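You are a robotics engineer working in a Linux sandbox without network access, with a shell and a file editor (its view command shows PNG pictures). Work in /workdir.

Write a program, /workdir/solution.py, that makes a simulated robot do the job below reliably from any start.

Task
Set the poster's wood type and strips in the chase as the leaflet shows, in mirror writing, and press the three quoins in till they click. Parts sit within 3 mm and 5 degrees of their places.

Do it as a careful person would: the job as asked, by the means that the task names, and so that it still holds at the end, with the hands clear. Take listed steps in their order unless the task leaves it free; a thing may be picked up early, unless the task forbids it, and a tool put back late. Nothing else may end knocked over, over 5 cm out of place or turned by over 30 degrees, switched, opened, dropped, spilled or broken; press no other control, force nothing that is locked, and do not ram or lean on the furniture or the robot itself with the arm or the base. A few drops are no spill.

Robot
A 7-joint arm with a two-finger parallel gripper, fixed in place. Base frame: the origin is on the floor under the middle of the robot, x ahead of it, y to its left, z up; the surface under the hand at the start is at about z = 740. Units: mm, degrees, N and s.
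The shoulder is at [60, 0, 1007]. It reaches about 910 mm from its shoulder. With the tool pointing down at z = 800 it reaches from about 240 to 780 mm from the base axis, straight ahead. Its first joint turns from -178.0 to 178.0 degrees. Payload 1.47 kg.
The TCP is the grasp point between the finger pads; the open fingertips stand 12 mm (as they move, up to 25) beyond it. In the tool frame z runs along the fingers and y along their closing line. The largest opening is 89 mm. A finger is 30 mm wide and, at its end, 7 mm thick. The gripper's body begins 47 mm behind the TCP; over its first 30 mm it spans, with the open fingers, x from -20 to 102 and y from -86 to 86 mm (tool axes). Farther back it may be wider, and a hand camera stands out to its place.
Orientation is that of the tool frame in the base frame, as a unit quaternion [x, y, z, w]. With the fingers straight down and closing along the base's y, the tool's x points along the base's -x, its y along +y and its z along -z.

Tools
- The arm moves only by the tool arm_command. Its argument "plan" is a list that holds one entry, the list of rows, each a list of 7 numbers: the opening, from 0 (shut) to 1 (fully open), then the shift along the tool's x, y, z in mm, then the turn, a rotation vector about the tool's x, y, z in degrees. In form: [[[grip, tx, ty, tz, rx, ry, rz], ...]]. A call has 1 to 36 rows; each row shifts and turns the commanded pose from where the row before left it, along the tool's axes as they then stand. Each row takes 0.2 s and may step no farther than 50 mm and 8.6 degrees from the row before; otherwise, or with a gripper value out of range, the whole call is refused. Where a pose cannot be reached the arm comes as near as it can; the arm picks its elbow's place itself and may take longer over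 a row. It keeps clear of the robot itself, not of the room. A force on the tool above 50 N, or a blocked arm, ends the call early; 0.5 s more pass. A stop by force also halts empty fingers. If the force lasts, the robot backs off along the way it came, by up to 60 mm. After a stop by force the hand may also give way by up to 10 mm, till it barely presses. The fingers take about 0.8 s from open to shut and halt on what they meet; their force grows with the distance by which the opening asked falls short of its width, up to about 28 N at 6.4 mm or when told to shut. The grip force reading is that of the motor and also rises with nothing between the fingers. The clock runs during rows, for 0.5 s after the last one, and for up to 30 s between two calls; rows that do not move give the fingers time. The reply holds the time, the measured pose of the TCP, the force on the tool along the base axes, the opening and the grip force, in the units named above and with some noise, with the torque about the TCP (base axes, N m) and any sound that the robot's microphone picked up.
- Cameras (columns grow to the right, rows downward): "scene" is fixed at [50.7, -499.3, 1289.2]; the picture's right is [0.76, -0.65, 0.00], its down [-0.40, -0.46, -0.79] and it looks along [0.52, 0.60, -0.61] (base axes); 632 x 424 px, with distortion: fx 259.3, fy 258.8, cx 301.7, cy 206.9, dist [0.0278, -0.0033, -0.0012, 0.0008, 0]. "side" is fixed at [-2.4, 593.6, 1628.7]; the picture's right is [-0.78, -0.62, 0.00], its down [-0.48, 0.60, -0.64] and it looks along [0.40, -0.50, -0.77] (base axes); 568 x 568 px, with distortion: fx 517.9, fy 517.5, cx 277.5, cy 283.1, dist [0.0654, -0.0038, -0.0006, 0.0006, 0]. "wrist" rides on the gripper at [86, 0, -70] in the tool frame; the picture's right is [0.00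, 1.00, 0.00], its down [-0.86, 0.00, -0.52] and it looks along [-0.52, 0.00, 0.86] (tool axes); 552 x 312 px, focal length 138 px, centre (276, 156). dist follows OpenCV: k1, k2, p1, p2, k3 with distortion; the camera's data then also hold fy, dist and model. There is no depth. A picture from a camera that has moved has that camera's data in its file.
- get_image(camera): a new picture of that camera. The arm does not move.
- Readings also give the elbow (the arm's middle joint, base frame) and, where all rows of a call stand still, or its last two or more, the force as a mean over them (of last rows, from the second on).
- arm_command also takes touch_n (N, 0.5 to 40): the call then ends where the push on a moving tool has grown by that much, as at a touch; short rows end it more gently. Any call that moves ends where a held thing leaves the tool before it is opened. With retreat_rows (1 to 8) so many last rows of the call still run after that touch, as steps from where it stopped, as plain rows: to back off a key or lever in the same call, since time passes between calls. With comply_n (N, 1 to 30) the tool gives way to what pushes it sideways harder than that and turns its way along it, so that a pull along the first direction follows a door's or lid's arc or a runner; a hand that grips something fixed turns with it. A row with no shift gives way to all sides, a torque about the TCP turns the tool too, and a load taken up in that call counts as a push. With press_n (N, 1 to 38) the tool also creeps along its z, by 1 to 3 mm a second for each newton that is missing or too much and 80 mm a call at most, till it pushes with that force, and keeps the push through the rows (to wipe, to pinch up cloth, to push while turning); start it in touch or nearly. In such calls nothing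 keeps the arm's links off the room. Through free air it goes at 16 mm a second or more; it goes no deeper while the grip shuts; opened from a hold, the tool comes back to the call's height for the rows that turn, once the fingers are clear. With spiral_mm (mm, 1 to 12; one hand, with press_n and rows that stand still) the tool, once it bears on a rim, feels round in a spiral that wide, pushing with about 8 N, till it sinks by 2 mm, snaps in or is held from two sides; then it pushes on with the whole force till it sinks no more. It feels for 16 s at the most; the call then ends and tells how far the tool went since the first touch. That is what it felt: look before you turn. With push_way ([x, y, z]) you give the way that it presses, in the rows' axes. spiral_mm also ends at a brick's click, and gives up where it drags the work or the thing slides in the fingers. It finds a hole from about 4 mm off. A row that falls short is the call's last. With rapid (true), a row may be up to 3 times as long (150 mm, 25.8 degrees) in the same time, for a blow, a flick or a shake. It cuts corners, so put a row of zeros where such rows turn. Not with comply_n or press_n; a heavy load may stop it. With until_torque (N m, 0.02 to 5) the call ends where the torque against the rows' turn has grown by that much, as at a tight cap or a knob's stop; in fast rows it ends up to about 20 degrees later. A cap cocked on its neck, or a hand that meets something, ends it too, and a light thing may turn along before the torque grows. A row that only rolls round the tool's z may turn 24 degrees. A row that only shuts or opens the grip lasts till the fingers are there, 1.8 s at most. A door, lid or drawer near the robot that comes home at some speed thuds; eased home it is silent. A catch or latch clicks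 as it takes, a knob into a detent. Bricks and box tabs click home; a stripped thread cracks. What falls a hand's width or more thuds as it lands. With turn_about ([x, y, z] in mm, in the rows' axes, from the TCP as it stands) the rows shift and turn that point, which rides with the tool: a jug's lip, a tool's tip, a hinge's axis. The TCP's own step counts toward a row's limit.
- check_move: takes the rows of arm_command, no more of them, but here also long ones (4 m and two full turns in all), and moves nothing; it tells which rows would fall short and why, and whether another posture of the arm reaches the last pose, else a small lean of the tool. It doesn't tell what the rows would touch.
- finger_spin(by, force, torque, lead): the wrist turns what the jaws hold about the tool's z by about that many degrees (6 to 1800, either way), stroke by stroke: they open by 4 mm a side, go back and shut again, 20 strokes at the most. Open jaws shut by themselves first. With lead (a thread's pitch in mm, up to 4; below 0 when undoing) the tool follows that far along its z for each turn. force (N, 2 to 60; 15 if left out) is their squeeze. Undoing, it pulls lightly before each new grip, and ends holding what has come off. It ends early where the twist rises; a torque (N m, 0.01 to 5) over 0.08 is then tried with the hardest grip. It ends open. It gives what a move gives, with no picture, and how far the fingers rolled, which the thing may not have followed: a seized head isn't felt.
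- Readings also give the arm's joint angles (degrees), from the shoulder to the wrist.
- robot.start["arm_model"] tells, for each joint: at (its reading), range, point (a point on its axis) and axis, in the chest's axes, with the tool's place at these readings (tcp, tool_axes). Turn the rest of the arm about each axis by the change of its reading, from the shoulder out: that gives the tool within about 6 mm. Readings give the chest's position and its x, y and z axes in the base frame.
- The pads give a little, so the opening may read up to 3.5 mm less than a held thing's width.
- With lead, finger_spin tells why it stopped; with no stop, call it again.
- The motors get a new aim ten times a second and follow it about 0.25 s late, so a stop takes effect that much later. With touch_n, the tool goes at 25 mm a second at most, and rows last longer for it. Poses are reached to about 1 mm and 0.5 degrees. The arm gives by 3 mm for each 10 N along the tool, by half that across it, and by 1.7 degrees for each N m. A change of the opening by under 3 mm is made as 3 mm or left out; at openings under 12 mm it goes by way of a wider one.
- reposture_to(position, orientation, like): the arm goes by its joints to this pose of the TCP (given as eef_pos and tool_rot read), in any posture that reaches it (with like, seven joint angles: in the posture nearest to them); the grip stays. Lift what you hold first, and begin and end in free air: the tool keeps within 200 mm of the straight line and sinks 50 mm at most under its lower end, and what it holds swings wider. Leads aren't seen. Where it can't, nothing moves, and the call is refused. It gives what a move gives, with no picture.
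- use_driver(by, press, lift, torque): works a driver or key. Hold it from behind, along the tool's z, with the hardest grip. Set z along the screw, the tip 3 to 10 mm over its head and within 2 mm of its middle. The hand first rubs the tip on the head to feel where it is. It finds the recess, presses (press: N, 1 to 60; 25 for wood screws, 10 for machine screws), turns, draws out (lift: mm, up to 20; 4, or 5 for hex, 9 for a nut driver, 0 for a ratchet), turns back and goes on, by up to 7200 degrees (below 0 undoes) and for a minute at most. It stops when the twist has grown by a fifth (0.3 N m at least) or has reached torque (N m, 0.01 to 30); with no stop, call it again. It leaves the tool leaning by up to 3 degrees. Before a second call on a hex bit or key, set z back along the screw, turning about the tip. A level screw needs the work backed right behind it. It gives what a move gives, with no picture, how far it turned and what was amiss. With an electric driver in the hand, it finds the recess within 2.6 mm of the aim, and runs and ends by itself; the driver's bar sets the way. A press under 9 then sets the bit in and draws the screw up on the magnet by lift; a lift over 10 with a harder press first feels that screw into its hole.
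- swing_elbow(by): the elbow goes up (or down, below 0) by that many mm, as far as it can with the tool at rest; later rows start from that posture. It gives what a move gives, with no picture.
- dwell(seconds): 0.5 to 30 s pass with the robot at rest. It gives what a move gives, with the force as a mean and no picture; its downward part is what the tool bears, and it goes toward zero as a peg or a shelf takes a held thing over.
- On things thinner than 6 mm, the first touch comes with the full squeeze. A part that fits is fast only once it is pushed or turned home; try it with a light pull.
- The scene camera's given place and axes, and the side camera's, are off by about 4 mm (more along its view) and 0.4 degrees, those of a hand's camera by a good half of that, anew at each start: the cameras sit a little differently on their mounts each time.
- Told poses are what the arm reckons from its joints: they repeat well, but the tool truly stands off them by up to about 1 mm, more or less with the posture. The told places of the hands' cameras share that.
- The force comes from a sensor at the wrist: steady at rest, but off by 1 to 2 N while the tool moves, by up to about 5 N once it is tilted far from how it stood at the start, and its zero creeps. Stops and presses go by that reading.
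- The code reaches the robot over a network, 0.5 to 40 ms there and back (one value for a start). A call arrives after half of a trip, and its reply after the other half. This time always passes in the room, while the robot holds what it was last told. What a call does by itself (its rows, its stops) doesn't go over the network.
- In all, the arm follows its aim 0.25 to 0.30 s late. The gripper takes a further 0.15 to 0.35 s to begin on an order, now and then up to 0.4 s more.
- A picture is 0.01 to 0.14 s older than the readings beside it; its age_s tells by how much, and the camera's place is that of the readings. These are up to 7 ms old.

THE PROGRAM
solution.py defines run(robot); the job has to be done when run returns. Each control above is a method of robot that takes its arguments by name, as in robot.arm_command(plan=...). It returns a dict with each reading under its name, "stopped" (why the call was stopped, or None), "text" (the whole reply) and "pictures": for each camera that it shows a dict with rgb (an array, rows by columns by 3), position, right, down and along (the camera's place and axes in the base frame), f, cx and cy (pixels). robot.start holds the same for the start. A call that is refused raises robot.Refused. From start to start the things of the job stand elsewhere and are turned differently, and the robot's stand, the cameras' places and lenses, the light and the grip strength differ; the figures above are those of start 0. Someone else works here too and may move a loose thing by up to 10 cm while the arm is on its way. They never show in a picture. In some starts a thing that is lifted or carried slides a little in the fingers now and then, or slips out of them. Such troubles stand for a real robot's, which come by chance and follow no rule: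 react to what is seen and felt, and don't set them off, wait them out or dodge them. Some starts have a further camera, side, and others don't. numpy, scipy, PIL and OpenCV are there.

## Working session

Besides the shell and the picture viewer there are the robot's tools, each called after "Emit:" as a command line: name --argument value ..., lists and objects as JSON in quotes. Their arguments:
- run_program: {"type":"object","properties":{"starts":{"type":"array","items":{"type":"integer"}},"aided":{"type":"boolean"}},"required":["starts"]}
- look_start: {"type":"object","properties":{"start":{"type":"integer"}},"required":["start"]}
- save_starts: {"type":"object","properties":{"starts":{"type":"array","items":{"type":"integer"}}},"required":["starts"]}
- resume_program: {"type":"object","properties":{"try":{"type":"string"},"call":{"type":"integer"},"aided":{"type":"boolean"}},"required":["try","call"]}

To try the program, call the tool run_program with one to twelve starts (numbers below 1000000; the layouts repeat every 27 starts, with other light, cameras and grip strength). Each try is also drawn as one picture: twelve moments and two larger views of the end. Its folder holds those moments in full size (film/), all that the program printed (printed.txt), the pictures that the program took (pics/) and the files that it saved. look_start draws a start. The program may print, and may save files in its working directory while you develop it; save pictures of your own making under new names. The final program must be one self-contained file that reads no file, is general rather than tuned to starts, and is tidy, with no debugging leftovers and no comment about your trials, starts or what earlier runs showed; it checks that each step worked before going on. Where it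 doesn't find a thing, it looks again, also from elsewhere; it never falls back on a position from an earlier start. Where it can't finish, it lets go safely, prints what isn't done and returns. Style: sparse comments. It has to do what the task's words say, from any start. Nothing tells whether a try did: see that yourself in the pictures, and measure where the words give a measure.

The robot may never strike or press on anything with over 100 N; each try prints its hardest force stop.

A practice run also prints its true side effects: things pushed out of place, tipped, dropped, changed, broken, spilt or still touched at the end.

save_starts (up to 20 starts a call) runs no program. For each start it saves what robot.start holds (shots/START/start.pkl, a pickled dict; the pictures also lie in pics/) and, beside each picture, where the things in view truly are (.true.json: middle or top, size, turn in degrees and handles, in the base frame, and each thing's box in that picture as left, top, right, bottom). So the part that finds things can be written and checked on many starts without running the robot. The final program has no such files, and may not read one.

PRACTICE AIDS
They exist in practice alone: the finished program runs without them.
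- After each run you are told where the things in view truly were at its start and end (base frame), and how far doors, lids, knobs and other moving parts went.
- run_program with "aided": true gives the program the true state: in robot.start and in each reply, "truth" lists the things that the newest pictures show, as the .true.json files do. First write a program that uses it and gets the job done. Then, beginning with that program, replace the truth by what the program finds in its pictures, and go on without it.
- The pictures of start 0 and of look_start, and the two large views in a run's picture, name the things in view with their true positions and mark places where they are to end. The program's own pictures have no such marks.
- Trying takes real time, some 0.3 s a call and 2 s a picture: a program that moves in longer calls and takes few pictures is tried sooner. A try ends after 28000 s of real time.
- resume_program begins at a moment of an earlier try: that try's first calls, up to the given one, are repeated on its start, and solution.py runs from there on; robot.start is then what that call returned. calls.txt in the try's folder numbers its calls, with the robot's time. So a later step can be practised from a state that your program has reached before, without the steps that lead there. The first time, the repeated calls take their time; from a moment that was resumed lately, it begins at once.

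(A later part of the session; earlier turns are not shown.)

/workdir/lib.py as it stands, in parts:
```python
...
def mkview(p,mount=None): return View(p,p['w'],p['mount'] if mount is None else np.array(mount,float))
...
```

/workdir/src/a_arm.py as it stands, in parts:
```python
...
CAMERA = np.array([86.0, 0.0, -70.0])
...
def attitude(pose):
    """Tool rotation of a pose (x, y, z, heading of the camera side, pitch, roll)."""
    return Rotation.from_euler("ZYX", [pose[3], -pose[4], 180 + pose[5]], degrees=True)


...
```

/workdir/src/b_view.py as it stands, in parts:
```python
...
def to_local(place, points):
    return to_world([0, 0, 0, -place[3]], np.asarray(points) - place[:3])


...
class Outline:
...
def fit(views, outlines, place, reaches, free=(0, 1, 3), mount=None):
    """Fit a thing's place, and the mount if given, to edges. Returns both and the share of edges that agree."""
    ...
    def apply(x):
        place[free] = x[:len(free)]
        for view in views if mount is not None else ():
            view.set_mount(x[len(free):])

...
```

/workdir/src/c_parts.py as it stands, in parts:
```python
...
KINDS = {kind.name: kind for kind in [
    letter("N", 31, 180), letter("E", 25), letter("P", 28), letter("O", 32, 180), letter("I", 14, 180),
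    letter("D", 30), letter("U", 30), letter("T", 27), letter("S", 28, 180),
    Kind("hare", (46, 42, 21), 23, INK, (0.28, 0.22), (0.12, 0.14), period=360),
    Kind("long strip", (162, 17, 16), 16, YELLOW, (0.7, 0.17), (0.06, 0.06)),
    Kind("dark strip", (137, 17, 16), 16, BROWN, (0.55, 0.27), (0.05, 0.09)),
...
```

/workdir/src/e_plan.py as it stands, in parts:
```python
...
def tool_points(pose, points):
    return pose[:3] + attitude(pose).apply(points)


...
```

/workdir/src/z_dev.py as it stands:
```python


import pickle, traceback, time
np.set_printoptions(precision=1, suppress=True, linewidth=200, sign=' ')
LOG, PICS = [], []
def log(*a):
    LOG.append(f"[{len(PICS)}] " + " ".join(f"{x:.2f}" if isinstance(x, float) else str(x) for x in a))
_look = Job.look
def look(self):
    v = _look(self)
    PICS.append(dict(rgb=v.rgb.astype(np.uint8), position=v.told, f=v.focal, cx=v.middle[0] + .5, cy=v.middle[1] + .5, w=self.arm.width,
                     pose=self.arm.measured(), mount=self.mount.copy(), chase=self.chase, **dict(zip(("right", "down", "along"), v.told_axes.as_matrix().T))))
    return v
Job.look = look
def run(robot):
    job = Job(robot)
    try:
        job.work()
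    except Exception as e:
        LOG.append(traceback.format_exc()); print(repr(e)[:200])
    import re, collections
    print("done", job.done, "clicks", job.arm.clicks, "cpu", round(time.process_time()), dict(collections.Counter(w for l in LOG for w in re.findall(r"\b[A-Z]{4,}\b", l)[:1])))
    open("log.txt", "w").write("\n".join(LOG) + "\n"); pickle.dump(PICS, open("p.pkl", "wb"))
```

```bash
cd /workdir && cat src/f_job.py
```

```text
class Trouble(Exception):
    pass


class Job:
    def __init__(self, robot):
        self.robot, self.arm = robot, Arm(robot)
        self.mount = np.zeros(6)
        self.table = 740.0
        self.chase = self.leaflet = None
        self.slots = forme()
        self.done = 0
        self.loose, self.views = [], []

    # Moving and looking

    def look(self):
        return View(self.robot.get_image(camera="wrist")["pictures"]["wrist"], self.arm.width, self.mount)

    def is_free(self, pose, load=None):
        points = HAND if load is None else np.vstack([HAND, load])
        return in_reach(pose) and (self.leaflet is None or leaflet_gap(self.leaflet, tool_points(pose, points)) > 8)

    def travel(self, goal, load=None):
        """Go to a pose above the parts, round the leaflet. The load is given by its corners in the tool frame."""
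        start = self.arm.pose
        start, end = (raised(pose, max(pose[2], self.table + TRAVEL)) for pose in (start, goal))
        away = np.r_[-unit(0 if self.leaflet is None else self.leaflet[3]), 0, 0, 0, 0]
        routes = [[start, start + first * away, end + last * away, end] for first, last in sorted(
            ((a, b) for a in range(0, 301, 50) for b in range(0, 301, 50)), key=sum)]

        def blocked(route):
            return sum(not self.is_free(a + (b - a) * t, load) for a, b in zip(route, route[1:])
                       for t in np.linspace(0, 1, 14 if (a != b).any() else 1))

        route = next((route for route in routes if not blocked(route)), None) or min(routes, key=blocked)
        stops = [self.arm.pose, *route, goal]
        if not self.arm.move(*(b for a, b in zip(stops, stops[1:]) if (a != b).any()), goal):
            raise Trouble("the arm was stopped on its way: " + self.arm.reading["stopped"])

    def look_from(self, pose):
        self.arm.opening = OPEN
        self.travel(pose)
        self.arm.raise_elbow()
        if self.arm.width < OPEN - 3:
            self.arm.set_opening(OPEN)
        return self.look()

    def over_chase(self, x, y, z, heading):
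        return make_pose(to_world(self.chase, [x, y, z]), self.chase[3] + heading)

    # Finding the chase, the leaflet and the parts

    def find_chase(self):
        high = []
        for angles, radius in (((5, 45), 360), ((25, -30, 80), 420)):
            for angle in angles:
                high.append(self.look_from(camera_pose([*(SHOULDER[:2] + radius * unit(angle)), self.table + 390],
                                                       angle, 26)))
            sightings = sorted((spot_chase(view, self.table) for view in high), key=lambda s: -s[0])
            for score, place in sightings[:2]:
                if place is None:
                    continue
                self.leaflet = max((spot_leaflet(view, place) for view in high), key=lambda s: s[0])[1]
                angle = azimuth(place)
                view = self.look_from(camera_pose([*(place[:2] - 50 * unit(angle)), self.table + 270], angle, 22))
                place = spot_chase(view, self.table)[1]
                if place is not None:
                    self.chase, _, share = fit([view], CHASE_EDGES, place, (7, 5, 3, 2), free=(0, 1, 2, 3))
                    if share > 0.4:
                        self.chase[2] = self.table + CHASE_HEIGHT
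                        return high, view
        raise Trouble("the chase was not found")

    def feel_floor(self):
        self.arm.opening = 0
        heights = []
        for x in (-25, 25):
            above = make_pose(to_world(self.chase, [x, 10, finger_length(0) - CHASE_DEPTH + 6]), azimuth(self.chase))
            self.travel(above) if not heights else self.arm.move(raised(self.arm.pose, above[2]), above)
            if self.arm.move(raised(above, above[2] - 12), step=0.5, touch_n=2.5):
                raise Trouble("the chase's floor was not felt")
            heights.append(self.arm.pose[2] - finger_length(0))
        self.chase[2] = np.mean(heights) + CHASE_DEPTH
        self.table = self.chase[2] - CHASE_HEIGHT

    def calibrate(self):
        """Find the chase and the leaflet, and how the camera really sits on the hand."""
        high, overview = self.find_chase()
        self.feel_floor()
        views = [overview]
        for turn, side, height in ((0, 55, 85), (-130, 0, 110), (0, -55, 120), (130, 0, 90)):
            point = self.chase[:2] + side * unit(self.leaflet[3] + 90)
            pose = make_pose([*point, self.chase[2] + height], azimuth(point) + turn)
            if self.is_free(pose):
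                views.append(self.look_from(pose))
        self.chase, self.mount, _ = fit(views[:1], CHASE_EDGES, self.chase, (4, 3), mount=self.mount)
        self.chase, self.mount, share = fit(views, CHASE_EDGES, self.chase, (7, 5, 4, 3, 2, 2), mount=self.mount)
        if share < 0.4:
            raise Trouble("the chase's edges were not clear enough to go by")
        for view in high:
            view.set_mount(self.mount)
        self.leaflet = max((spot_leaflet(view, self.chase) for view in high), key=lambda s: s[0])[1]
        log("chase", self.chase, self.mount, share, "leaflet", self.leaflet)

    def find_chase_again(self, view):
        place, _, share = fit([view], CHASE_EDGES, self.chase, (4, 3, 2))
        if share < 0.45:
            place = spot_chase(view, self.table)[1]
            if place is not None:
                place, _, share = fit([view], CHASE_EDGES, place, (8, 5, 3, 2))
        if share < 0.45:
            raise Trouble("the chase is no longer in sight")
        self.chase = place

    def set_parts(self):
        return [Part(slot.kind, compose(self.chase, slot.place), 2.0) for slot in self.slots[:self.done]]

    def sightings(self, view, centre, radius):
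        names = {slot.kind.name for slot in self.slots[self.done:]}
        found = [part for name in names for part in scan(view, KINDS[name], centre, radius, self.table + 4)]
        return [part for part in found if leaflet_gap(self.leaflet, part.place[:3] + [0, 0, part.kind.top]) > 0]

    def keep_best(self, parts):
        wanted = [slot.kind for slot in self.slots[self.done:]]
        self.loose = []
        for part in distinct(self.set_parts() + parts):
            if part.score < 2 and sum(other.kind is part.kind for other in self.loose) < wanted.count(part.kind):
                self.loose.append(part)

    def survey(self, thorough=False):
        """Look over the table for the parts that are still wanted."""
        spots = [(700, 24, 24), (540, 34, 20), (430, 42, 0), (430, -42, 0), (540, -34, 20), (700, -28, 24)]
        if thorough:
            spots = [(660, -44, 24), (640, -20, 24), (480, -58, 10), (480, -26, 10), (400, -30, 0), (460, 0, 10),
                     (400, 30, 0), (480, 26, 10), (480, 58, 10), (640, 16, 24), (660, 40, 24)]
        if azimuth(self.arm.pose) * spots[0][1] < azimuth(self.chase) * spots[0][1]:
            spots.reverse()
        self.views, found = [], []
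        for radius, turn, pitch in spots:
            angle = azimuth(self.chase) + turn
            poses = (camera_pose([*(SHOULDER[:2] + (radius - back) * unit(angle)), self.table + 255], angle, pitch)
                     for back in (0, 40, 80, 120))
            pose = next(filter(self.is_free, poses), None)
            if pose is not None:
                view = self.look_from(pose)
                self.views.append(view)
                found += self.sightings(view, view.position[:2] + (4 * pitch - 45) * unit(angle), 240)
        self.keep_best(found)
        missing = [s.kind.name for s in self.slots[self.done:]]
        for p in self.loose: missing.remove(p.kind.name)
        log("SURVEY", len(self.views), "missing", missing, *(f"{p.kind.name}:{p.score:.2f}" for p in self.loose if p.score < 0.8))

    def snap_to_floor(self, views, part):
        """Fit the part on the table and on a tray's floor, and keep what agrees better with both views."""
        floors = [self.table, self.table + 4]
        if np.all(np.abs(to_local(self.chase, part.place[:3])[:2]) < (-LEFT, HEAD)):
            floors = [self.chase[2] - CHASE_DEPTH]
        place, _, share = fit(views, part.kind.outlines, part.place, (4, 3, 2), free=(0, 1, 2, 3))
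        floor = min(floors, key=lambda z: abs(z - place[2]))
        log("  z", round(place[2] - floor, 1), round(share, 2))
        if abs(floor - place[2]) < 3:
            place, _, share = fit(views, part.kind.outlines, [*place[:2], floor, place[3]], (3, 2))
        return place, share

    def inspect(self, part, grip):
        """Measure a part from two close views. False if it is not there."""
        pose = grip.pose(part.place)
        back = 22 if part.kind.size[0] > 100 else 62
        poses = [pose + [*(-aside * unit(pose[3])), up, 0, 0, 0]
                 for aside, up in ((0, 58), (back, 36), (back / 2, 36), (-25, 90), (0, 95))]
        views = [self.look_from(pose) for pose in list(filter(self.is_free, poses))[:2]]
        near = [seen for view in views for seen in scan(view, part.kind, part.place[:2], 16, part.place[2])]
        if not near:
            return False
        seen = max(near, key=lambda p: p.score)
        place, share = self.snap_to_floor(views, seen)
        place[3] = part.place[3] + wrap(place[3] - part.place[3], part.kind.period)
        log("  seen", place, round(seen.score, 2), round(share, 2), place - part.place)
        part.place = place
        return share > 0.4 and seen.score > 0.68

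    # Planning grips

    def grips(self, part, turns, lean=(0, 0), deeper=0.0):
        """Grips that leave the part's neighbours alone, the most comfortable first."""
        others = [other for other in self.loose + self.set_parts()
                  if other is not part and np.linalg.norm(other.place[:2] - part.place[:2]) < 200]
        for shift in np.array([0, 0.2, -0.2]) * part.kind.size[0]:
            for spare in (10, 6, 4):
                for turn in sorted(turns, key=lambda t: abs(wrap(part.place[3] + t - azimuth(part.place)))):
                    grip = Grip(part.kind, turn, shift, lean, spare, deeper)
                    if self.is_free(grip.pose(part.place)) and grip.has_room(part.place, others):
                        yield grip

    def direct_grip(self, part, slot, deeper=0.0):
        """A grip with which the part can go straight to its slot, and the slot's yaw for it."""
        options = []
        for grip in self.grips(part, (0, 180), deeper=deeper):
            for flip in range(0, 360, part.kind.period):
                pose = grip.pose(compose(self.chase, slot.place + [0, 0, 0, flip]))
                if self.is_free(pose):
                    options.append((abs(pose[3] - azimuth(pose)), len(options), grip, flip))
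            if options:
                return min(options)[2:]
        return None, 0

    def any_grip(self, part, deeper=0.0):
        turns = (0, 180) if part.kind.size[0] > 60 else (0, 90, 180, 270)
        for lean in LEANS:
            if any(in_reach(Grip(part.kind, turn, shift * part.kind.size[0], lean).pose(part.place))
                   for turn in turns for shift in (-0.2, 0.2)):
                for grip in self.grips(part, turns, lean, deeper):
                    return grip
        return None

    def resting_place(self, part, grip, slot):
        """A flat, empty spot among the parts from which the part can go straight to its slot."""
        cell = 3.0
        points = grid([*self.chase[:2], self.table + 4, 0], 480, 480, cell)
        rough = []
        for view in self.views:
            colours, valid = view.ortho(points)
            light = cv2.blur(np.log(colours + 20), (2, 2))
            rough.append(np.where(valid, cv2.morphologyEx(light, cv2.MORPH_GRADIENT, np.ones((3, 3))).max(2), 9))
        spots = points[::4, ::4].reshape(-1, 3)
        allowed = (self.area.find_simplex(spots[:, :2]) >= 0) & (np.linalg.norm(spots[:, :2] - SHOULDER[:2], axis=1) < 690)
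        options = []
        for yaw in range(0, 180, 15):
            size = part.kind.size[:2] + 30
            footprint = np.uint8(paint(turned([rectangle(*size)], yaw), size.max() * 0.7, size.max() * 0.7, cell) > 0.5)
            score = np.min([cv2.dilate(np.float32(r), footprint) for r in rough], 0)[::4, ::4].ravel()
            options += [(s, *spot, yaw) for s, spot in zip(score[allowed], spots[allowed]) if s < 0.4]
        others = [other for other in self.loose + self.set_parts() if other is not part]
        for score, *place in sorted(options):
            for flip in (0, 180):
                there = Part(part.kind, np.add(place, [0, 0, 0, flip]))
                if (self.is_free(grip.pose(there.place)) and all(o.gap_to(there.body()).min() > 18 for o in others)
                        and self.direct_grip(there, slot)[0]):
                    log("  rest", there.place, round(score, 2))
                    return there.place
        return None

    # Handling

    def pick(self, part, grip):
        """Take hold of a part and lift it. Returns its corners in the tool frame, or None."""
        arm, pose = self.arm, grip.pose(part.place)
        arm.opening = grip.width + grip.spare
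        above = raised(pose, pose[2] + 16)
        self.travel(above)
        if not arm.move(pose, step=4, touch_n=4):
            log("  touched", arm.pose - pose)
            if arm.pose[2] > pose[2] + 2:
                arm.move(above)
                return None
        arm.set_opening(0, 1)
        held = arm.measured()
        log("  grip", grip.turn, grip.shift, grip.lean, grip.spare, "w", arm.width, held - pose)
        grip.shift += (held[:2] - pose[:2]) @ unit(pose[3])
        if not self.holds(grip):
            arm.set_opening(min(arm.width, grip.width) + grip.spare + 4)
            arm.move(above)
            return None
        corners = to_world(part.place, np.c_[rectangle(*part.kind.size[:2]), np.zeros(4)])
        arm.move(raised(arm.pose, pose[2] + 36), step=12)
        return attitude(pose).inv().apply(corners - pose[:3])

    def holds(self, grip):
        return -4 < self.arm.width - grip.width < (2.5 if grip.lean[1] == 0 else 7)

    def let_go(self, grip, spare=7.0):
        self.arm.set_opening(grip.width + spare, 1)
        self.arm.move(raised(self.arm.pose, self.arm.pose[2] + 22), step=12)

    def put_down(self, grip, place, load):
        pose = grip.pose(place)
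        pose[5] /= 2
        self.travel(raised(pose, pose[2] + 14), load)
        if self.holds(grip):
            self.arm.move(raised(pose, pose[2] - 8), step=1.2, touch_n=2.5)
            log("  DOWN", self.arm.pose - pose)
        self.let_go(grip, 10)

    def relocate(self, part, grip, slot):
        place = self.resting_place(part, grip, slot)
        if place is None:
            raise Trouble(f"there is no free spot to take a new hold of the {part.kind.name}")
        load = self.pick(part, grip)
        if load is not None:
            self.put_down(grip, place, load)
            part.place = place

    def in_hand(self, grip, view):
        pose = self.arm.measured()
        top = tool_points(pose, [-grip.shift, 0, finger_length(grip.width) - grip.depth])
        expected = np.array([*top[:2], top[2] - grip.kind.size[2], pose[3] - grip.turn])
        place, _, share = fit([view], grip.kind.outlines, expected, (4, 3, 2))
        PICS[-1].update(held=grip.kind.name, expected=expected)
        log("  hand", to_local([*expected[:3], pose[3]], place[:3])[:2], round(place[3] - expected[3], 1), round(share, 2), self.arm.width)

    def feel_towards(self, direction, distance, force):
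        """Creep on till something resists, and ease off. Returns how far that was."""
        arm = self.arm
        start, step = arm.pose, np.r_[unit(self.chase[3] + direction), 0, 0, 0, 0]
        f0 = arm.force
        touched = not arm.move(start + distance * step, step=0.5, touch_n=force)
        gone, f1 = (arm.pose - start) @ step, (arm.force - f0) @ step[:3]
        if touched:
            arm.move(arm.pose - 0.5 * step)
        log("  feel", touched, np.array([gone - distance + 5, f1, (arm.force - f0) @ step[:3]]))
        return gone

    def slide_home(self, slot, pose_at, high):
        """Lower the part clear of its neighbours, then slide it against them with the fingers above their tops."""
        arm, low = self.arm, min(high, 9)
        aside = 6 if high == low else 12
        goal = pose_at(6, aside, low)
        arm.move(pose_at(6, aside, 26), step=5)
        if not arm.move(goal, step=3, touch_n=3):
            log("  BUMP", arm.pose[2] - goal[2])
            return False
        self.feel_towards(slot.along, 6 + 5, 2.0)
        if high > low:
            lifted = arm.pose + [0, 0, high - low, 0, 0, 0]
            arm.move(lifted, lifted + [*(6 * unit(self.chase[3] + slot.across)), 0, 0, 0, 0], step=3)
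        self.feel_towards(slot.across, 6 + 5, 3.0 if high > low else 2.0)
        return True

    def seat_quoin(self, pose_at):
        """Lower a quoin between wall and forme, and between its lugs."""
        arm, goal = self.arm, pose_at(0, 0, 0)
        sideways, lengthways = [0, 1.3, -1.3, 2.5, -2.5], [0, 1.7, -1.7, 3.4, -3.4]
        while sideways and lengthways:
            arm.move(pose_at(lengthways[0], sideways[0], 20), step=5)
            arm.move(pose_at(lengthways[0], sideways[0], -1), step=1.5, touch_n=5)
            height = arm.pose[2] - goal[2]
            log("  quoin", lengthways[0], sideways[0], height, arm.force)
            if height < 3.2:
                return True
            (sideways if height > 9 else lengthways).pop(0)
            arm.move(raised(arm.pose, goal[2] + 20), step=5)
        return False

    def insert(self, part, grip, slot, flip):
        """Carry a part to its slot. False if it did not get there."""
        load = self.pick(part, grip)
        if load is None:
            return False

        def pose_at(short, aside, height):
            offset = -short * unit(slot.along) - aside * unit(slot.across)
            return grip.pose(compose(self.chase, slot.place + [*offset, height, flip]))

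        self.travel(pose_at(*((0, 0) if slot.is_quoin else (6, 6)), 30), load)
        self.arm.raise_elbow()
        if not self.holds(grip):
            log("  LOST", self.arm.width)
            self.loose.remove(part)
            return False
        self.in_hand(grip, self.look())
        high = CHASE_DEPTH + slot.beside + 1.2 + grip.depth - part.kind.size[2]
        placed = self.seat_quoin(pose_at) if slot.is_quoin else self.slide_home(slot, pose_at, high)
        if placed or not self.holds(grip):
            self.let_go(grip)
            self.loose.remove(part)
            return True
        self.put_down(grip, part.place, load)
        return False

    def look_at_slot(self, slot):
        """A view along the slot, from which the chase is found anew."""
        poses = [self.over_chase(*slot.place[:2], height, slot.place[3] + turn) for height in (80, 95) for turn in (0, 180)]
        view = self.look_from(min(poses, key=lambda p: (not self.is_free(p), abs(p[3] - self.arm.pose[3]), p[2])))
        self.find_chase_again(view)
        return view

    def offset_of(self, view, slot):
        """How far a part lies from its slot (right, towards the head, turn); None if it is not there."""
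        expected = compose(self.chase, slot.place)
        begin = expected
        if slot.kind.is_type:
            near = scan(view, slot.kind, expected[:2], 12, expected[2])
            if not near:
                return None
            begin = max(near, key=lambda part: part.score).place
        place, _, share = fit([view], slot.outlines, begin, (3, 2, 2) if slot.outlines is slot.kind.outlines else (9, 5, 3, 2))
        offset = np.r_[to_local(self.chase, place[:3])[:2] - slot.place[:2], wrap(place[3] - expected[3], slot.kind.period)]
        log("  set", slot.kind.name, offset, round(share, 2))
        return offset if share > 0.45 else None

    def nudge(self, slot, offset, direction):
        """Push a part towards the head or the left with the shut fingertips."""
        arm, way = self.arm, unit(direction)
        place = slot.place + [*offset[:2], 0, offset[2]]
        corners = to_world(place, np.c_[rectangle(*slot.kind.size[:2]), np.zeros(4)])[:, :2]
        slack = slot.kind.size[0 if direction == slot.along else 1] / 2 - (corners @ -way).max() + slot.place[:2] @ -way
        spot = place[:2] - way * ((corners - place[:2]) @ -way).max() - 10.5 * way
        room = np.array([-LEFT, HEAD]) - 9 - 8 * np.abs(way[::-1])
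        spot = np.clip(spot, -room, room)
        height = slot.kind.size[2] - CHASE_DEPTH - 6 + finger_length(0)
        poses = [self.over_chase(*spot, height, direction + turn) for turn in (90, -90)]
        pose = min(poses, key=lambda p: (not self.is_free(p), abs(p[3] - arm.pose[3])))
        arm.opening = 0
        self.travel(raised(pose, pose[2] + 18))
        log("  NUDGE", direction, slack)
        if arm.move(pose, step=3, touch_n=3):
            self.feel_towards(direction, 3 - slack + 5, 3.0)
        arm.move(raised(arm.pose, pose[2] + 20), step=8)

    def settle(self, slot):
        """Check the part just set, and push it up to its neighbours if it stands off."""
        for _ in range(4):
            offset = self.offset_of(self.look_at_slot(slot), slot)
            if offset is None or abs(offset[2]) > 25:
                return False
            skew = abs(np.radians(offset[2])) * slot.kind.size[0] / 2
            gaps = {90: -offset[1], 180: offset[0]}
            gaps[slot.across] += skew
            direction = max(gaps, key=gaps.get)
            if slot.is_quoin or gaps[direction] < 3.2:
                return True
            self.nudge(slot, offset, direction)
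        return False

    def press(self, slot):
        arm, clicks = self.arm, self.arm.clicks
        top = compose(self.chase, slot.place + [0, 0, slot.kind.top + finger_length(0), 0])
        pose = min((make_pose(top[:3], top[3] + turn) for turn in (0, 180)),
                   key=lambda p: (not self.is_free(p), abs(p[3] - arm.pose[3])))
        arm.opening = 0
        self.travel(raised(pose, pose[2] + 10))
        arm.move(raised(pose, pose[2] - 3), step=1.5, touch_n=3)
        touch = arm.pose[2] - pose[2]
        while arm.clicks == clicks and abs(arm.force[2]) < 41 and arm.pose[2] > pose[2] - 20:
            arm.move(arm.pose - [0, 0, 2.0, 0, 0, 0], step=1)
        log("  press", touch, arm.clicks > clicks, arm.force)
        arm.move(raised(pose, pose[2] + 15), step=8)
        return arm.clicks > clicks

    def set_part(self, slot):
        surveys = 0
        for attempt in range(8):
            choices = [part for part in self.loose if part.kind is slot.kind]
            if not choices:
                if surveys == 3:
                    break
                self.survey(thorough=surveys % 2 == 1)
                surveys += 1
                continue
            part = min(choices, key=lambda p: (self.direct_grip(p, slot)[0] is None, -p.score))
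            grip = self.direct_grip(part, slot)[0] or self.any_grip(part)
            log(slot.kind.name, part.place)
            if grip is None or not self.inspect(part, grip):
                log("  MISSING", grip is None)
                self.loose.remove(part)
                continue
            grip, flip = self.direct_grip(part, slot)
            if grip is None:
                self.relocate(part, self.any_grip(part), slot)
            elif self.insert(part, grip, slot, flip):
                if self.settle(slot):
                    return
                log("  UNSETTLED")
                return
        raise Trouble(f"the {slot.kind.name} could not be set")

    def work(self):
        self.calibrate()
        self.survey()
        self.area = Delaunay([part.place[:2] for part in self.loose] + list(grid(self.chase, 120, 90, 30)[..., :2].reshape(-1, 2)))
        for slot in self.slots:
            self.set_part(slot)
            self.done += 1
        for slot in self.slots[-3:]:
            self.press(slot)
        self.find_chase_again(self.look_from(min((self.over_chase(0, 0, 90, turn) for turn in (0, 90, 180, 270)), key=lambda p: (not self.is_free(p), abs(p[3] - self.arm.pose[3])))))
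```

```bash
cd /workdir && ls runs | tail -12; ls runs/014_start2 | head -20; cat lib.py sub.py ev.sh sh_.py build.sh; sed -n 1,60p runs/014_start1/log.txt
```

```text
009_start130
009_start134
010_start0
011_start0
012_start0
013_start0
014_start1
014_start2
014_start3
014_start4
014_start5
014_start6
calls.txt
film
film.png
log.txt
p.pkl
pics
printed.txt
solution.py
import pickle,glob,sys,time
from PIL import Image
for _f in sorted(glob.glob('/workdir/src/[a-h]_*.py')): exec(compile(open(_f).read(),_f,'exec'))
np.set_printoptions(precision=2,suppress=True,linewidth=200)
def save(ims,name='v/a.png',cols=1):
    ims=[np.clip(i,0,255).astype(np.uint8) for i in ims]; ims=[np.dstack([i]*3) if i.ndim==2 else i for i in ims]
    h=max(i.shape[0] for i in ims); w=max(i.shape[1] for i in ims); W=np.zeros((h*(-(-len(ims)//cols)),w*cols,3),np.uint8)
    for k,i in enumerate(ims): W[h*(k//cols):h*(k//cols)+i.shape[0],w*(k%cols):w*(k%cols)+i.shape[1]]=i
    Image.fromarray(W).save(name)
def tname(t):
    n=t['name']
    if 'hare' in n: return 'hare'
    if 'letter' in n: return n.split()[2].upper()
    if 'furniture' in n: return n.split()[0]+' strip'
    return 'chase' if 'chase' in n else n
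def mkview(p,mount=None): return View(p,p['w'],p['mount'] if mount is None else np.array(mount,float))
def draw(v,polys,k=3,col=(0,255,255),im=None):
    im=cv2.resize(v.rgb,None,fx=k,fy=k,interpolation=cv2.INTER_CUBIC) if im is None else im
    for p in polys: cv2.polylines(im,[np.int32(((v.project(p)+.5)*k-.5)*16)],True,col,1,cv2.LINE_AA,4)
    return im
def box3(place,l,w,z,x=0,y=0): return to_world(place,np.c_[rectangle(l,w,x,y),np.full(4,z)])
def sub(f,a,b):
    f='/workdir/src/'+f; s=open(f).read(); assert s.count(a)==1,(f,a,s.count(a)); open(f,'w').write(s.replace(a,b))
def between(f,a,z,b):
    f='/workdir/src/'+f; s=open(f).read(); assert s.count(a)==1,(f,a,s.count(a)); i=s.index(a); j=s.index(z,i+1) if z else len(s); open(f,'w').write(s[:i]+b+s[j:])
# usage: ev.sh run pattern before after
grep -E -B${3:-0} -A${4:-0} "$2" runs/$1/log.txt | cut -c1-190 | sed 's/  */ /g'
from lib import *
ims=[]; C={}
for a in sys.argv[2:]:
    r,idx=a.split(':'); P=C.setdefault(r,pickle.load(open(f'runs/{r}/p.pkl','rb')))
    ims+=[P[int(i)]['rgb'][:250]*1.15 for i in idx.split(',')]
save(ims,cols=int(sys.argv[1]))
cat src/[a-h]_*.py src/z_dev.py > solution.py
[7] chase [ 571.9  117.5  760.7   73.1] [-0.5  1.7  0.5 -0.1  0.1  0.1] 0.76 leaflet [713.9 123.4 739.7  -0.1]
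[13] SURVEY 6 missing []
[13] dark strip [ 429.6 -173.1  743.7   89.3]
[15]   z 0.60 0.38
[15]   seen [ 428.5 -171.2  739.7   89.4] 0.92 0.39 [-1.1  1.9 -4.   0. ]
[15]   MISSING False
[15] dark strip [ 602.  -171.1  743.7   89.3]
[17]   z -1.20 0.56
[17]   seen [ 602.5 -174.3  743.7   89.2] 0.89 0.54 [ 0.5 -3.2  0.  -0.1]
[17]   grip 180 0.00 (0, 0) 10 w 16.80 [ 0.2 -0.3 -0.6  0.   0.1 -0.1]
[18]   hand [-0.7  0.1] 0.50 0.56 16.80
[18]   feel True [-0.4 -0.8 -0.6]
[18]   feel True [ 1.2 -1.2 -0.6]
[19]   set dark strip [-0.  -0.   0.2] 1.00
[19] long strip [ 475.7 -174.1  743.7   91.1]
[21]   z -0.10 1.00
[21]   seen [ 475.6 -174.1  743.7   91.2] 0.97 1.00 [-0.2  0.   0.   0. ]
[21]   grip 180 0.00 (0, 0) 10 w 17.20 [-0.2 -0.4  0.3 -0.3 -0.1  0.1]
[22]   hand [ 2.9  1.1] 0.10 1.00 16.80
[22]   feel True [ 2.  -0.9 -0.6]
[22]   feel True [-1.7 -1.1 -0.8]
[23]   set long strip [ 1.  -1.1 -0. ] 1.00
[23] hare [ 545.1  500.9  743.7  266.1]
[25]   z -1.10 0.88
[25]   seen [ 544.8  501.8  743.7  265.7] 0.91 0.86 [-0.4  0.9  0.  -0.4]
[25]   grip 180 0.00 (0, 0) 10 w 42.00 [-0.5  0.2  0.1 -0.1 -0.   0. ]
[26]   hand [-2.  -1.6] 0.80 0.72 42.00
[26]   feel True [ 3.4 -0.8 -0.1]
[26]   feel True [-1.7 -1.  -0.8]
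[27]   set hare [ 0.1 -0.2  1.3] 0.89
[27] N [ 396.2  510.1  743.7   81. ]
[29]   z -0.50 0.80
[29]   seen [ 396.6  509.4  743.7   82.9] 0.83 0.80 [ 0.5 -0.6  0.   1.9]
[29]   grip 0 0.00 (0, 0) 10 w 42.00 [-0.1  0.1  0.4 -0.1 -0.2 -0. ]
[30]   hand [ 0.2  1.4] 0.20 0.59 42.00
[30]   feel True [-0.8 -1.1 -0.8]
[30]   feel True [-1.6 -0.9 -0.8]
[31]   set N [ 0.5 -1.  -0.6] 0.73
[31] E [ 412.7  367.   743.7    0. ]
[33]   z -0.50 0.97
[33]   seen [ 413.   366.8  743.7    2.2] 0.87 0.97 [ 0.3 -0.2  0.   2.2]
[33]   grip 0 0.00 (0, 0) 10 w 42.00 [-0.9 -0.2  0.8 -0.  -0.   0. ]
[34]   hand [ 2.5  1.1] -0.70 0.64 42.00
[34]   feel True [ 1.9 -0.9 -0.7]
[34]   feel True [-1.5 -1.1 -0.8]
[35]   set E [ 1.  -0.6  0.5] 1.00
[35] P [ 466.7  407.5  743.7  108. ]
[37]   z -0.30 0.85
[37]   seen [ 466.1  407.   743.7  103.6] 0.88 0.84 [-0.6 -0.5  0.  -4.4]
[37]   grip 0 0.00 (0, 0) 10 w 42.00 [-0.6 -0.3  0.4  0.1  0.   0.2]
[38]   hand [ 0.6  0.9] 1.30 0.64 42.00
[38]   feel True [-0.5 -1.2 -0.9]
[38]   feel True [-1.6 -0.9 -0.6]
[39]   set P [ 0.7 -0.3  0.9] 1.00
[39] O [ 643.2  503.7  743.7  153. ]
[41]   z -1.90 0.96
[41]   seen [ 643.2  502.4  743.7  154.9] 0.90 0.97 [-0.1 -1.2  0.   1.9]
[41]   rest [ 584.1  105.9  743.7  165. ] 0.05
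[41]   grip 90 0.00 (-15, 0) 10 w 32.00 [-0.8  0.5  0.6  0.  -0.1  0.1]
[41]   DOWN [-0.   0.   1.7 -0.  -0.  -0. ]
```

View /workdir/runs/014_start2/film.png

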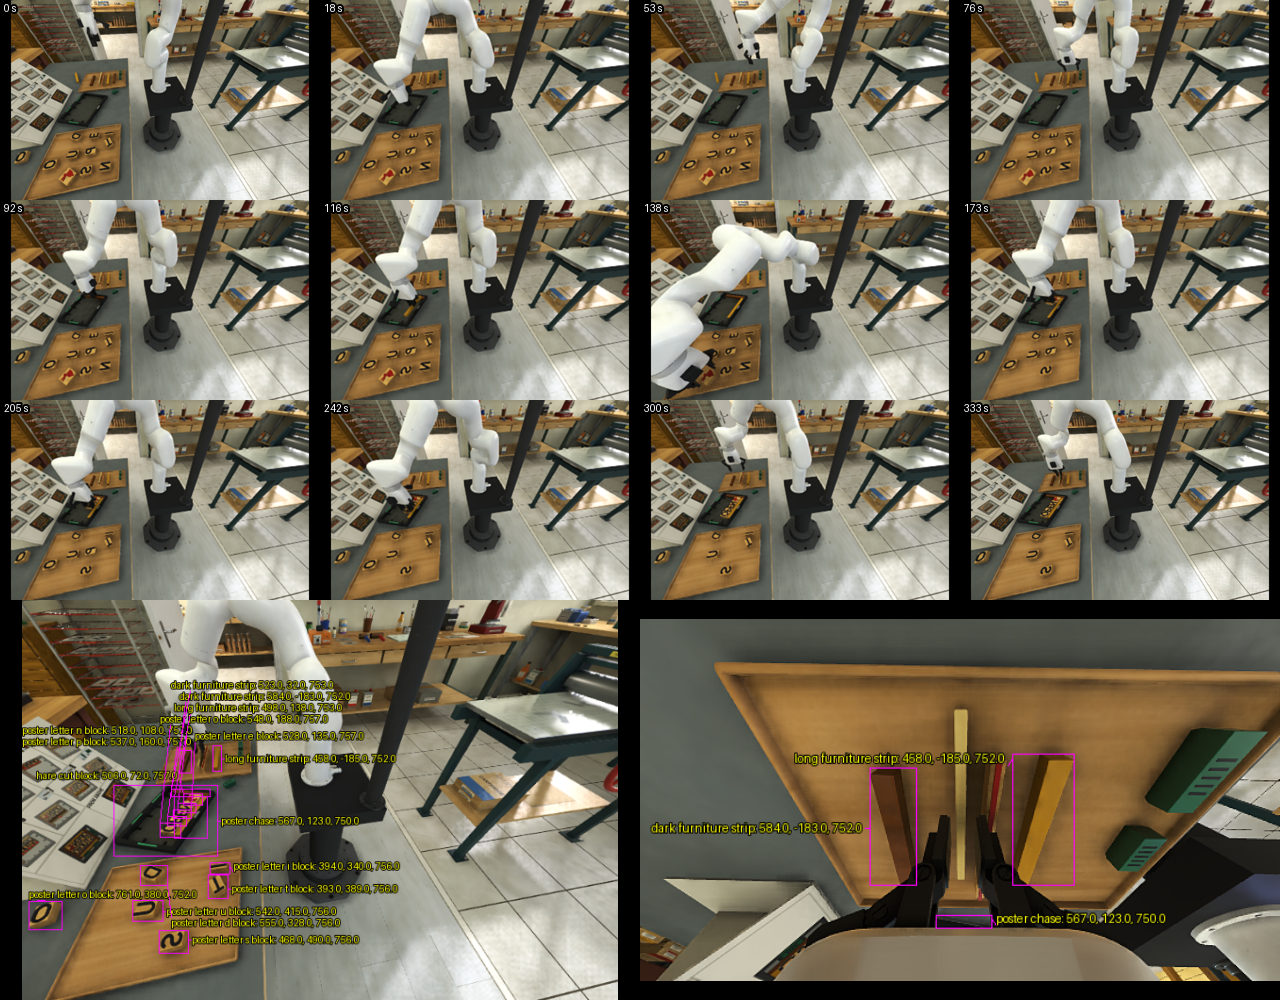

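```bash
cd /workdir && sed -n 60,220p runs/014_start1/log.txt | cut -c1-150 | sed 's/  */ /g' | grep -v -E "^\[[0-9]+\] (z|seen|elbow) "
```

```text
[41] DOWN [-0. 0. 1.7 -0. -0. -0. ]
[41] O [ 584.1 105.9 743.7 165. ]
[43] grip 180 0.00 (0, 0) 10 w 42.00 [-0.1 -0.1 -0.4 -0.1 0. -0.1]
[44] hand [ 1.7 1.1] 2.80 0.67 42.00
[44] feel True [ 2.6 -1.1 -1. ]
[44] feel True [-1.7 -1.1 -0.9]
[45] set O [ 0.6 -0.3 0.4] 1.00
[45] reglet [ 559. -173.2 743.7 91.1]
[47] grip 180 0.00 (0, 0) 10 w 8.00 [ 0.5 0.4 0.5 -0.1 -0.2 0. ]
[48] hand [ 0. 1.3] -0.00 1.00 8.00
[48] feel True [ 1.8 -1.1 -0.6]
[48] feel True [-1.6 -1.1 -0.9]
[49] set reglet [ 1.5 -1.2 -0.1] 0.97
[49] O [ 782.4 416.1 743.7 81. ]
[51] rest [ 367.5 153.9 743.7 60. ] 0.05
[51] grip 270 0.00 (40, 0) 10 w 32.00 [-1.7 -0.7 0.6 0.1 -0.1 0.1]
[51] DOWN [-0. -0. -3.2 0. -0. -0. ]
[51] O [ 367.5 153.9 743.7 60. ]
[53] grip 0 0.00 (0, 0) 10 w 42.00 [ 0.4 -1. 0.3 0.1 0.1 0.1]
[54] hand [ 0.7 1.2] 3.20 0.64 42.00
[54] feel True [ 0.1 -0.9 -0.8]
[54] feel True [-1.7 -1.4 -0.8]
[55] set O [ 1.9 -1.3 1.7] 0.90
[55] I [ 369.2 368.6 743.7 171. ]
[57] grip 180 0.00 (0, 0) 10 w 42.00 [-0.3 -0.4 -0.3 -0.1 0. -0.2]
[58] hand [ 2.6 1.1] 0.80 0.95 42.00
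[58] feel True [ 2. -1.2 -1.1]
[58] feel True [-2. -0.8 -0.5]
[59] set I [ 0.6 -0.8 -0.4] 1.00
[59] D [ 558.7 355.3 743.7 27. ]
[61] grip 0 0.00 (0, 0) 10 w 42.00 [-0.6 0.2 -0. 0.1 0.1 0.1]
[62] hand [ 1.6 0.7] -0.30 0.71 42.00
[62] feel True [ 0.8 -1.1 -0.9]
[62] feel True [-1.5 -1. -0.8]
[63] set D [ 1.4 -0.6 -0.2] 0.77
[63] U [ 561.2 410.5 743.7 90. ]
[65] grip 0 0.00 (0, 0) 10 w 42.00 [-0.5 -0. 0.4 -0. 0.2 -0.3]
[66] hand [ 0. 1.1] 0.40 0.49 42.00
[66] feel True [-0.7 -1.4 -1. ]
[66] feel True [-1.5 -0.8 -0.5]
[67] set U [ 1.3 -0.4 0.3] 0.89
[67] T [ 382.6 452.8 743.7 288. ]
[69] grip 180 0.00 (0, 0) 10 w 42.00 [-0.2 -0.4 0.1 0. -0. 0. ]
[70] hand [-1.9 -1.4] 0.20 0.98 42.00
[70] feel True [ 4.1 -1.2 -1. ]
[70] feel True [-1.7 -1.1 -1.1]
[71] set T [ 0.5 -1.2 -0.9] 0.94
[71] S [ 468.1 529.4 743.7 18. ]
[73] grip 0 0.00 (0, 0) 10 w 42.00 [ 0.2 0.3 1.1 -0.1 -0.1 -0.2]
[74] hand [ 2.7 0.8] 0.50 0.80 42.00
[74] feel True [ 0.2 -1.2 -1.1]
[74] feel True [-1.8 -1.2 -0.5]
[75] set S [ 1.3 -1.5 0.4] 0.87
[75] rule [ 520. -173.9 743.7 91.1]
[77] grip 180 0.00 (0, 0) 10 w 10.00 [-0.2 0.1 -0.2 -0.2 -0.3 -0. ]
[78] hand [ 0. 0.7] 0.10 0.87 10.00
[78] feel True [ 2.2 -1.3 -0.9]
[78] feel True [-1.9 -0.9 -0.6]
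[79] set rule [ 1.6 -1. 0. ] 1.00
[79] long strip [ 645. -200.1 743.7 97.8]
[81] grip 180 0.00 (0, 0) 10 w 16.80 [-0.2 0. -0.7 0. -0.1 0.1]
[82] hand [ 3.1 1.3] 0.10 1.00 16.80
[82] feel True [ 2.7 -1. -0.8]
[82] feel True [-1.6 -1.5 -1. ]
[83] set long strip [ 1.6 -1.2 -0.3] 1.00
[89] SURVEY 6 missing []
[89] dark strip [ 429.4 -173.2 743.7 89.3]
[91] grip 180 0.00 (0, 0) 10 w 16.80 [-0.6 0.6 -1.1 -0.1 -0.2 -0. ]
[92] hand [-4.5 -0.4] 0.60 0.37 16.80
[92] feel True [ 2.2 -0.7 -0.5]
[92] feel True [ 1.1 -0.8 -0.8]
[93] set dark strip [ 5.3 -0.1 0. ] 0.98
[93] NUDGE 180 -5.30
[93] feel True [-8.2 -0.7 -0. ]
[94] set dark strip [ 4.8 -0.1 0. ] 0.98
[94] NUDGE 180 -4.87
[94] feel True [-7.4 -0.8 -0.3]
[95] set dark strip [ 4.8 -0.1 -0. ] 0.96
[95] NUDGE 180 -4.82
[95] feel True [-7.3 -1.3 -0.8]
[96] set dark strip [ 4.7 -0. 0.1] 0.98
[96] NUDGE 180 -4.90
[96] feel True [-7.4 -0.9 -0.5]
[96] UNSETTLED
[96] short quoin [ 365.4 -154.8 743.7 24.5]
[98] grip 0 0.00 (0, 0) 10 w 19.60 [-0. -0.2 0.4 -0. 0.1 0.1]
[99] hand [ 1.4 0. ] -1.40 0.42 19.60
[99] quoin 0 0 -1.00 [-0.3 -0.1 4.1]
[100] set short quoin [-0.5 0.5 -0.2] 0.96
[100] short quoin [516.3 -61.8 743.7 0. ]
[102] grip 0 0.00 (0, 0) 10 w 19.60 [ 0.1 0.5 0.1 0. -0.1 0.2]
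[103] hand [ 0. 0.] 0.00 0.00 19.60
[103] quoin 0 0 -1.00 [ 0.3 -0.8 3.6]
[104] set short quoin [-0.6 0.5 0.1] 1.00
[104] long quoin [ 377.9 -245.6 743.7 86.9]
[106] grip 180 0.00 (0, 0) 10 w 19.60 [ 0.2 0.3 -0.1 0.1 -0.2 0. ]
[107] hand [ 0.3 1.3] -1.00 0.67 19.60
[107] quoin 0 0 8.81 [-0.1 -1.1 -1. ]
[107] quoin 1.70 0 1.04 [ 0.4 -0.5 0.6]
[108] set long quoin [ 0.1 1. 0.1] 1.00
[108] HEARD snap
[108] press 1.10 True [-12. -0.4 25.2]
[108] HEARD snap
[108] press 1.31 True [-10.5 -2. 22.2]
[108] HEARD snap
[108] press 1.09 True [-15.8 -5.3 31.2]
```

```bash
cd /workdir && grep -n -B8 -A10 "feel False" runs/014_start6/log.txt | cut -c1-170 | sed 's/  */ /g' | head -60; head -5 runs/014_start6/calls.txt | cut -c1-300; grep -c . runs/014_start6/calls.txt; cut -c1-200 runs/014_start6/calls.txt | awk '{$1="";$2="";$3="";print}' | sed 's/[0-9.-]\+/N/g' | sort | uniq -c | sort -rn | head
```

```text
151-[106] rest [ 705.3 64.3 743.5 75. ] 0.1
152-[106] grip 180 0.00 (25, 12) 10 w 17.60 [-0.3 0.3 2. 0.1 0. 0.1]
153-[106] DOWN [ 0. 0. -1.8 0. 0. 0. ]
154-[106] long strip [ 705.3 64.3 743.5 75. ]
155-[108] z -0.10 1.00
156-[108] seen [ 701.2 64.3 739.5 76.3] 0.95 1.00 [-4.1 0. -4. 1.3]
157-[108] grip 0 0.00 (0, 0) 10 w 16.90 [ 0.1 0.9 0.5 0. 0.3 -0.1]
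158-[109] hand [ 0.3 0.1] 0.00 1.00 16.90
159:[109] feel False [ 5. -0.6 -0.6]
160:[109] feel False [ 5. 0.2 0.2]
161-[110] set long strip [13.4 -5.8 0. ] 0.89
162-[110] NUDGE 180 -13.39
163-[110] feel True [ 1. -0.9 -0.7]
164-[111] set long strip [ 2. -2.1 0.1] 1.00
165-[111] dark strip [ 628.8 -182.9 743.5 89.3]
166-[113] z -0.20 0.99
167-[113] seen [ 631.5 -183.9 743.5 89.3] 0.97 0.99 [ 2.7 -1. 0. -0.1]
168-[113] grip 180 0.00 (0, 0) 10 w 16.90 [-0.1 0.3 1.2 -0.1 0.2 0.2]
169-[114] hand [ 1.3 0.6] -1.00 0.38 16.90
170-[114] feel True [-1.7 -1.2 -0.7]
1 5.6 s arm_command
2 6.8 s swing_elbow
3 6.8 s get_image
4 8.8 s arm_command
5 8.8 s get_image
557
    426    arm_command
    128    get_image
      3    swing_elbow
```

```bash
cd /workdir && cat runs/014_start6/printed.txt | cut -c1-300 | head -30; cat t15.py; cat t13.py | head -30; cat t16.py
```

```text
done 20 clicks 3 cpu 51 {'SURVEY': 4, 'DOWN': 3, 'NUDGE': 2, 'MISSING': 2, 'HEARD': 3}
from lib import *
def top(p,z=5,cell=.4):
    v=mkview(p); c=p['chase'].copy(); c[2]+=z
    return v.ortho(grid(c,135,105,cell))[0][::-1]*1.3
if __name__=='__main__':
    P=pickle.load(open(sys.argv[1]+'/p.pkl','rb'))
    save([top(P[int(i)]) for i in sys.argv[2:]],cols=2)
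from lib import *
import json
def truth(s):
    out={}
    for f in sorted(glob.glob(f'shots/{s}/pics/*true.json')):
        d=json.load(open(f))
        for t in (d if isinstance(d,list) else d.get('things',d)): out[(t['name'],tuple(t['centre']))]=t
    return list(out.values())
if __name__=='__main__':
  im=np.full((900,1700,3),255,np.uint8)
  for s in range(27):
    T=truth(s); ch=[t for t in T if 'chase' in t['name']][0]; a=azimuth(ch['centre'])
    print(s,len(T),np.round(ch['centre'][:2]),round(a),ch['yaw'],end=' | ')
    for t in T:
        p=to_local([60,0,0,a],t['centre']); q=(int(850-p[1]),int(890-p[0]))
        n=tname(t); cv2.circle(im,q,4,(255,0,0) if 'strip' in n else (0,0,0) if n=='chase' else (0,0,255),-1)
  for r in range(200,901,100): cv2.circle(im,(850,890),r,(180,180,180))
  for a in range(-80,81,20): cv2.line(im,(850,890),(int(850-900*np.sin(np.radians(a))),int(890-900*np.cos(np.radians(a)))),(180,180,180))
  save([im])
from t13 import *
class R: start=pickle.load(open('shots/0/start.pkl','rb'))
for s in range(27):
    T=truth(s); ch=[t for t in T if 'chase' in t['name']][0]
    j=Job(R); j.chase=np.array([*ch['centre'][:2],761,ch['yaw']]); j.leaflet=None
    j.loose=[Part(KINDS[tname(t)],[*t['centre'][:2],t['foot_top_z'][0],t['yaw']]) for t in T if tname(t)!='chase']
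    out=[]
    for p in j.loose:
        g=j.any_grip(p)
        if g is None or g.lean!=(0,0): out.append(f"{p.kind.name} r{np.linalg.norm(p.place[:2]-SHOULDER[:2]):.0f} a{wrap(p.place[3]-azimuth(p.place),180):.0f} z{p.place[2]:.0f} "+(f"{g.turn} {g.shift:.0f} {g.lean}" if g else 'NONE'))
    if out: print(s,' | '.join(out))
```

```bash
cd /workdir && cat > t18.py <<'E'
from lib import *
for s in range(1,7):
    P=pickle.load(open(f'runs/014_start{s}/p.pkl','rb'))
    d=np.array([p['position']-tool_points(p['pose'],CAMERA) for p in P])
    dl=np.array([attitude(p['pose']).inv().apply(x) for p,x in zip(P,d)])
    print(s,'world',d.mean(0),d.std(0),'tool',dl.mean(0),dl.std(0))
    for p in P:
        if 'held' in p and p['held'] not in ('dark strip','short quoin','long quoin'):
            v=mkview(p); k=KINDS[p['held']]
            pl,_,sh=fit([v],k.outlines,p['expected'],(4,3,2))
            if s in (1,5): print('   ',p['held'],round(p['pose'][3]),to_local([*p['expected'][:3],p['pose'][3]],pl[:3])[:2],round(sh,2))
E
python3 t18.py
```

```text
1 world [-0.96  1.29 -0.56] [0.27 0.3  0.16] tool [-0.45 -0.69  0.51] [1.11 0.92 0.24]
    long strip 73 [2.94 1.12] 1.0
    hare -107 [-2.   -1.63] 0.72
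    N 73 [0.19 1.43] 0.59
    E 73 [2.5  1.08] 0.64
    P 73 [0.61 0.92] 0.64
    O 73 [1.68 1.12] 0.67
    reglet 73 [0.01 1.31] 1.0
    O 73 [0.67 1.19] 0.64
    I 73 [2.61 1.09] 0.95
    D 73 [1.63 0.69] 0.71
    U 73 [0.02 1.14] 0.49
    T -107 [-1.9  -1.38] 0.98
    S 73 [2.67 0.77] 0.8
    rule 73 [0.01 0.7 ] 0.87
    long strip 73 [3.15 1.31] 1.0
2 world [-1.21 -0.4  -0.35] [0.26 0.36 0.21] tool [-0.66  0.21  0.27] [0.7  0.95 0.23]
3 world [ 1.04  1.05 -0.55] [0.26 0.33 0.15] tool [-0.01 -0.45  0.6 ] [0.94 1.1  0.19]
4 world [ 0.71  0.86 -0.37] [0.31 0.26 0.17] tool [ 0.06 -0.03  0.43] [0.58 1.   0.22]
5 world [-0.48  1.53 -0.5 ] [0.26 0.31 0.17] tool [-0.73 -0.66  0.47] [0.92 0.96 0.2 ]
    long strip 12 [-0.25  1.45] 1.0
    hare 12 [0.2  1.23] 0.6
    N 12 [0.42 2.67] 0.36
    E 12 [1.21 2.06] 0.88
    P 12 [-0.55  1.57] 0.43
    O 12 [1.4  1.72] 0.86
    reglet 12 [-0.01  2.3 ] 0.98
    O 11 [1.27 1.12] 0.95
    I 12 [ 3.08 -1.7 ] 0.49
    D 12 [-1.81  1.52] 0.51
    U 12 [0.03 1.64] 0.44
    T 12 [2.04 1.95] 0.94
    S 12 [-0.48  1.7 ] 0.69
    rule 12 [1.74 1.89] 0.77
    long strip 12 [0.5  1.86] 1.0
6 world [-1.09 -0.4  -0.22] [0.25 0.27 0.18] tool [-0.79  0.24  0.1 ] [0.61 0.67 0.23]
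```

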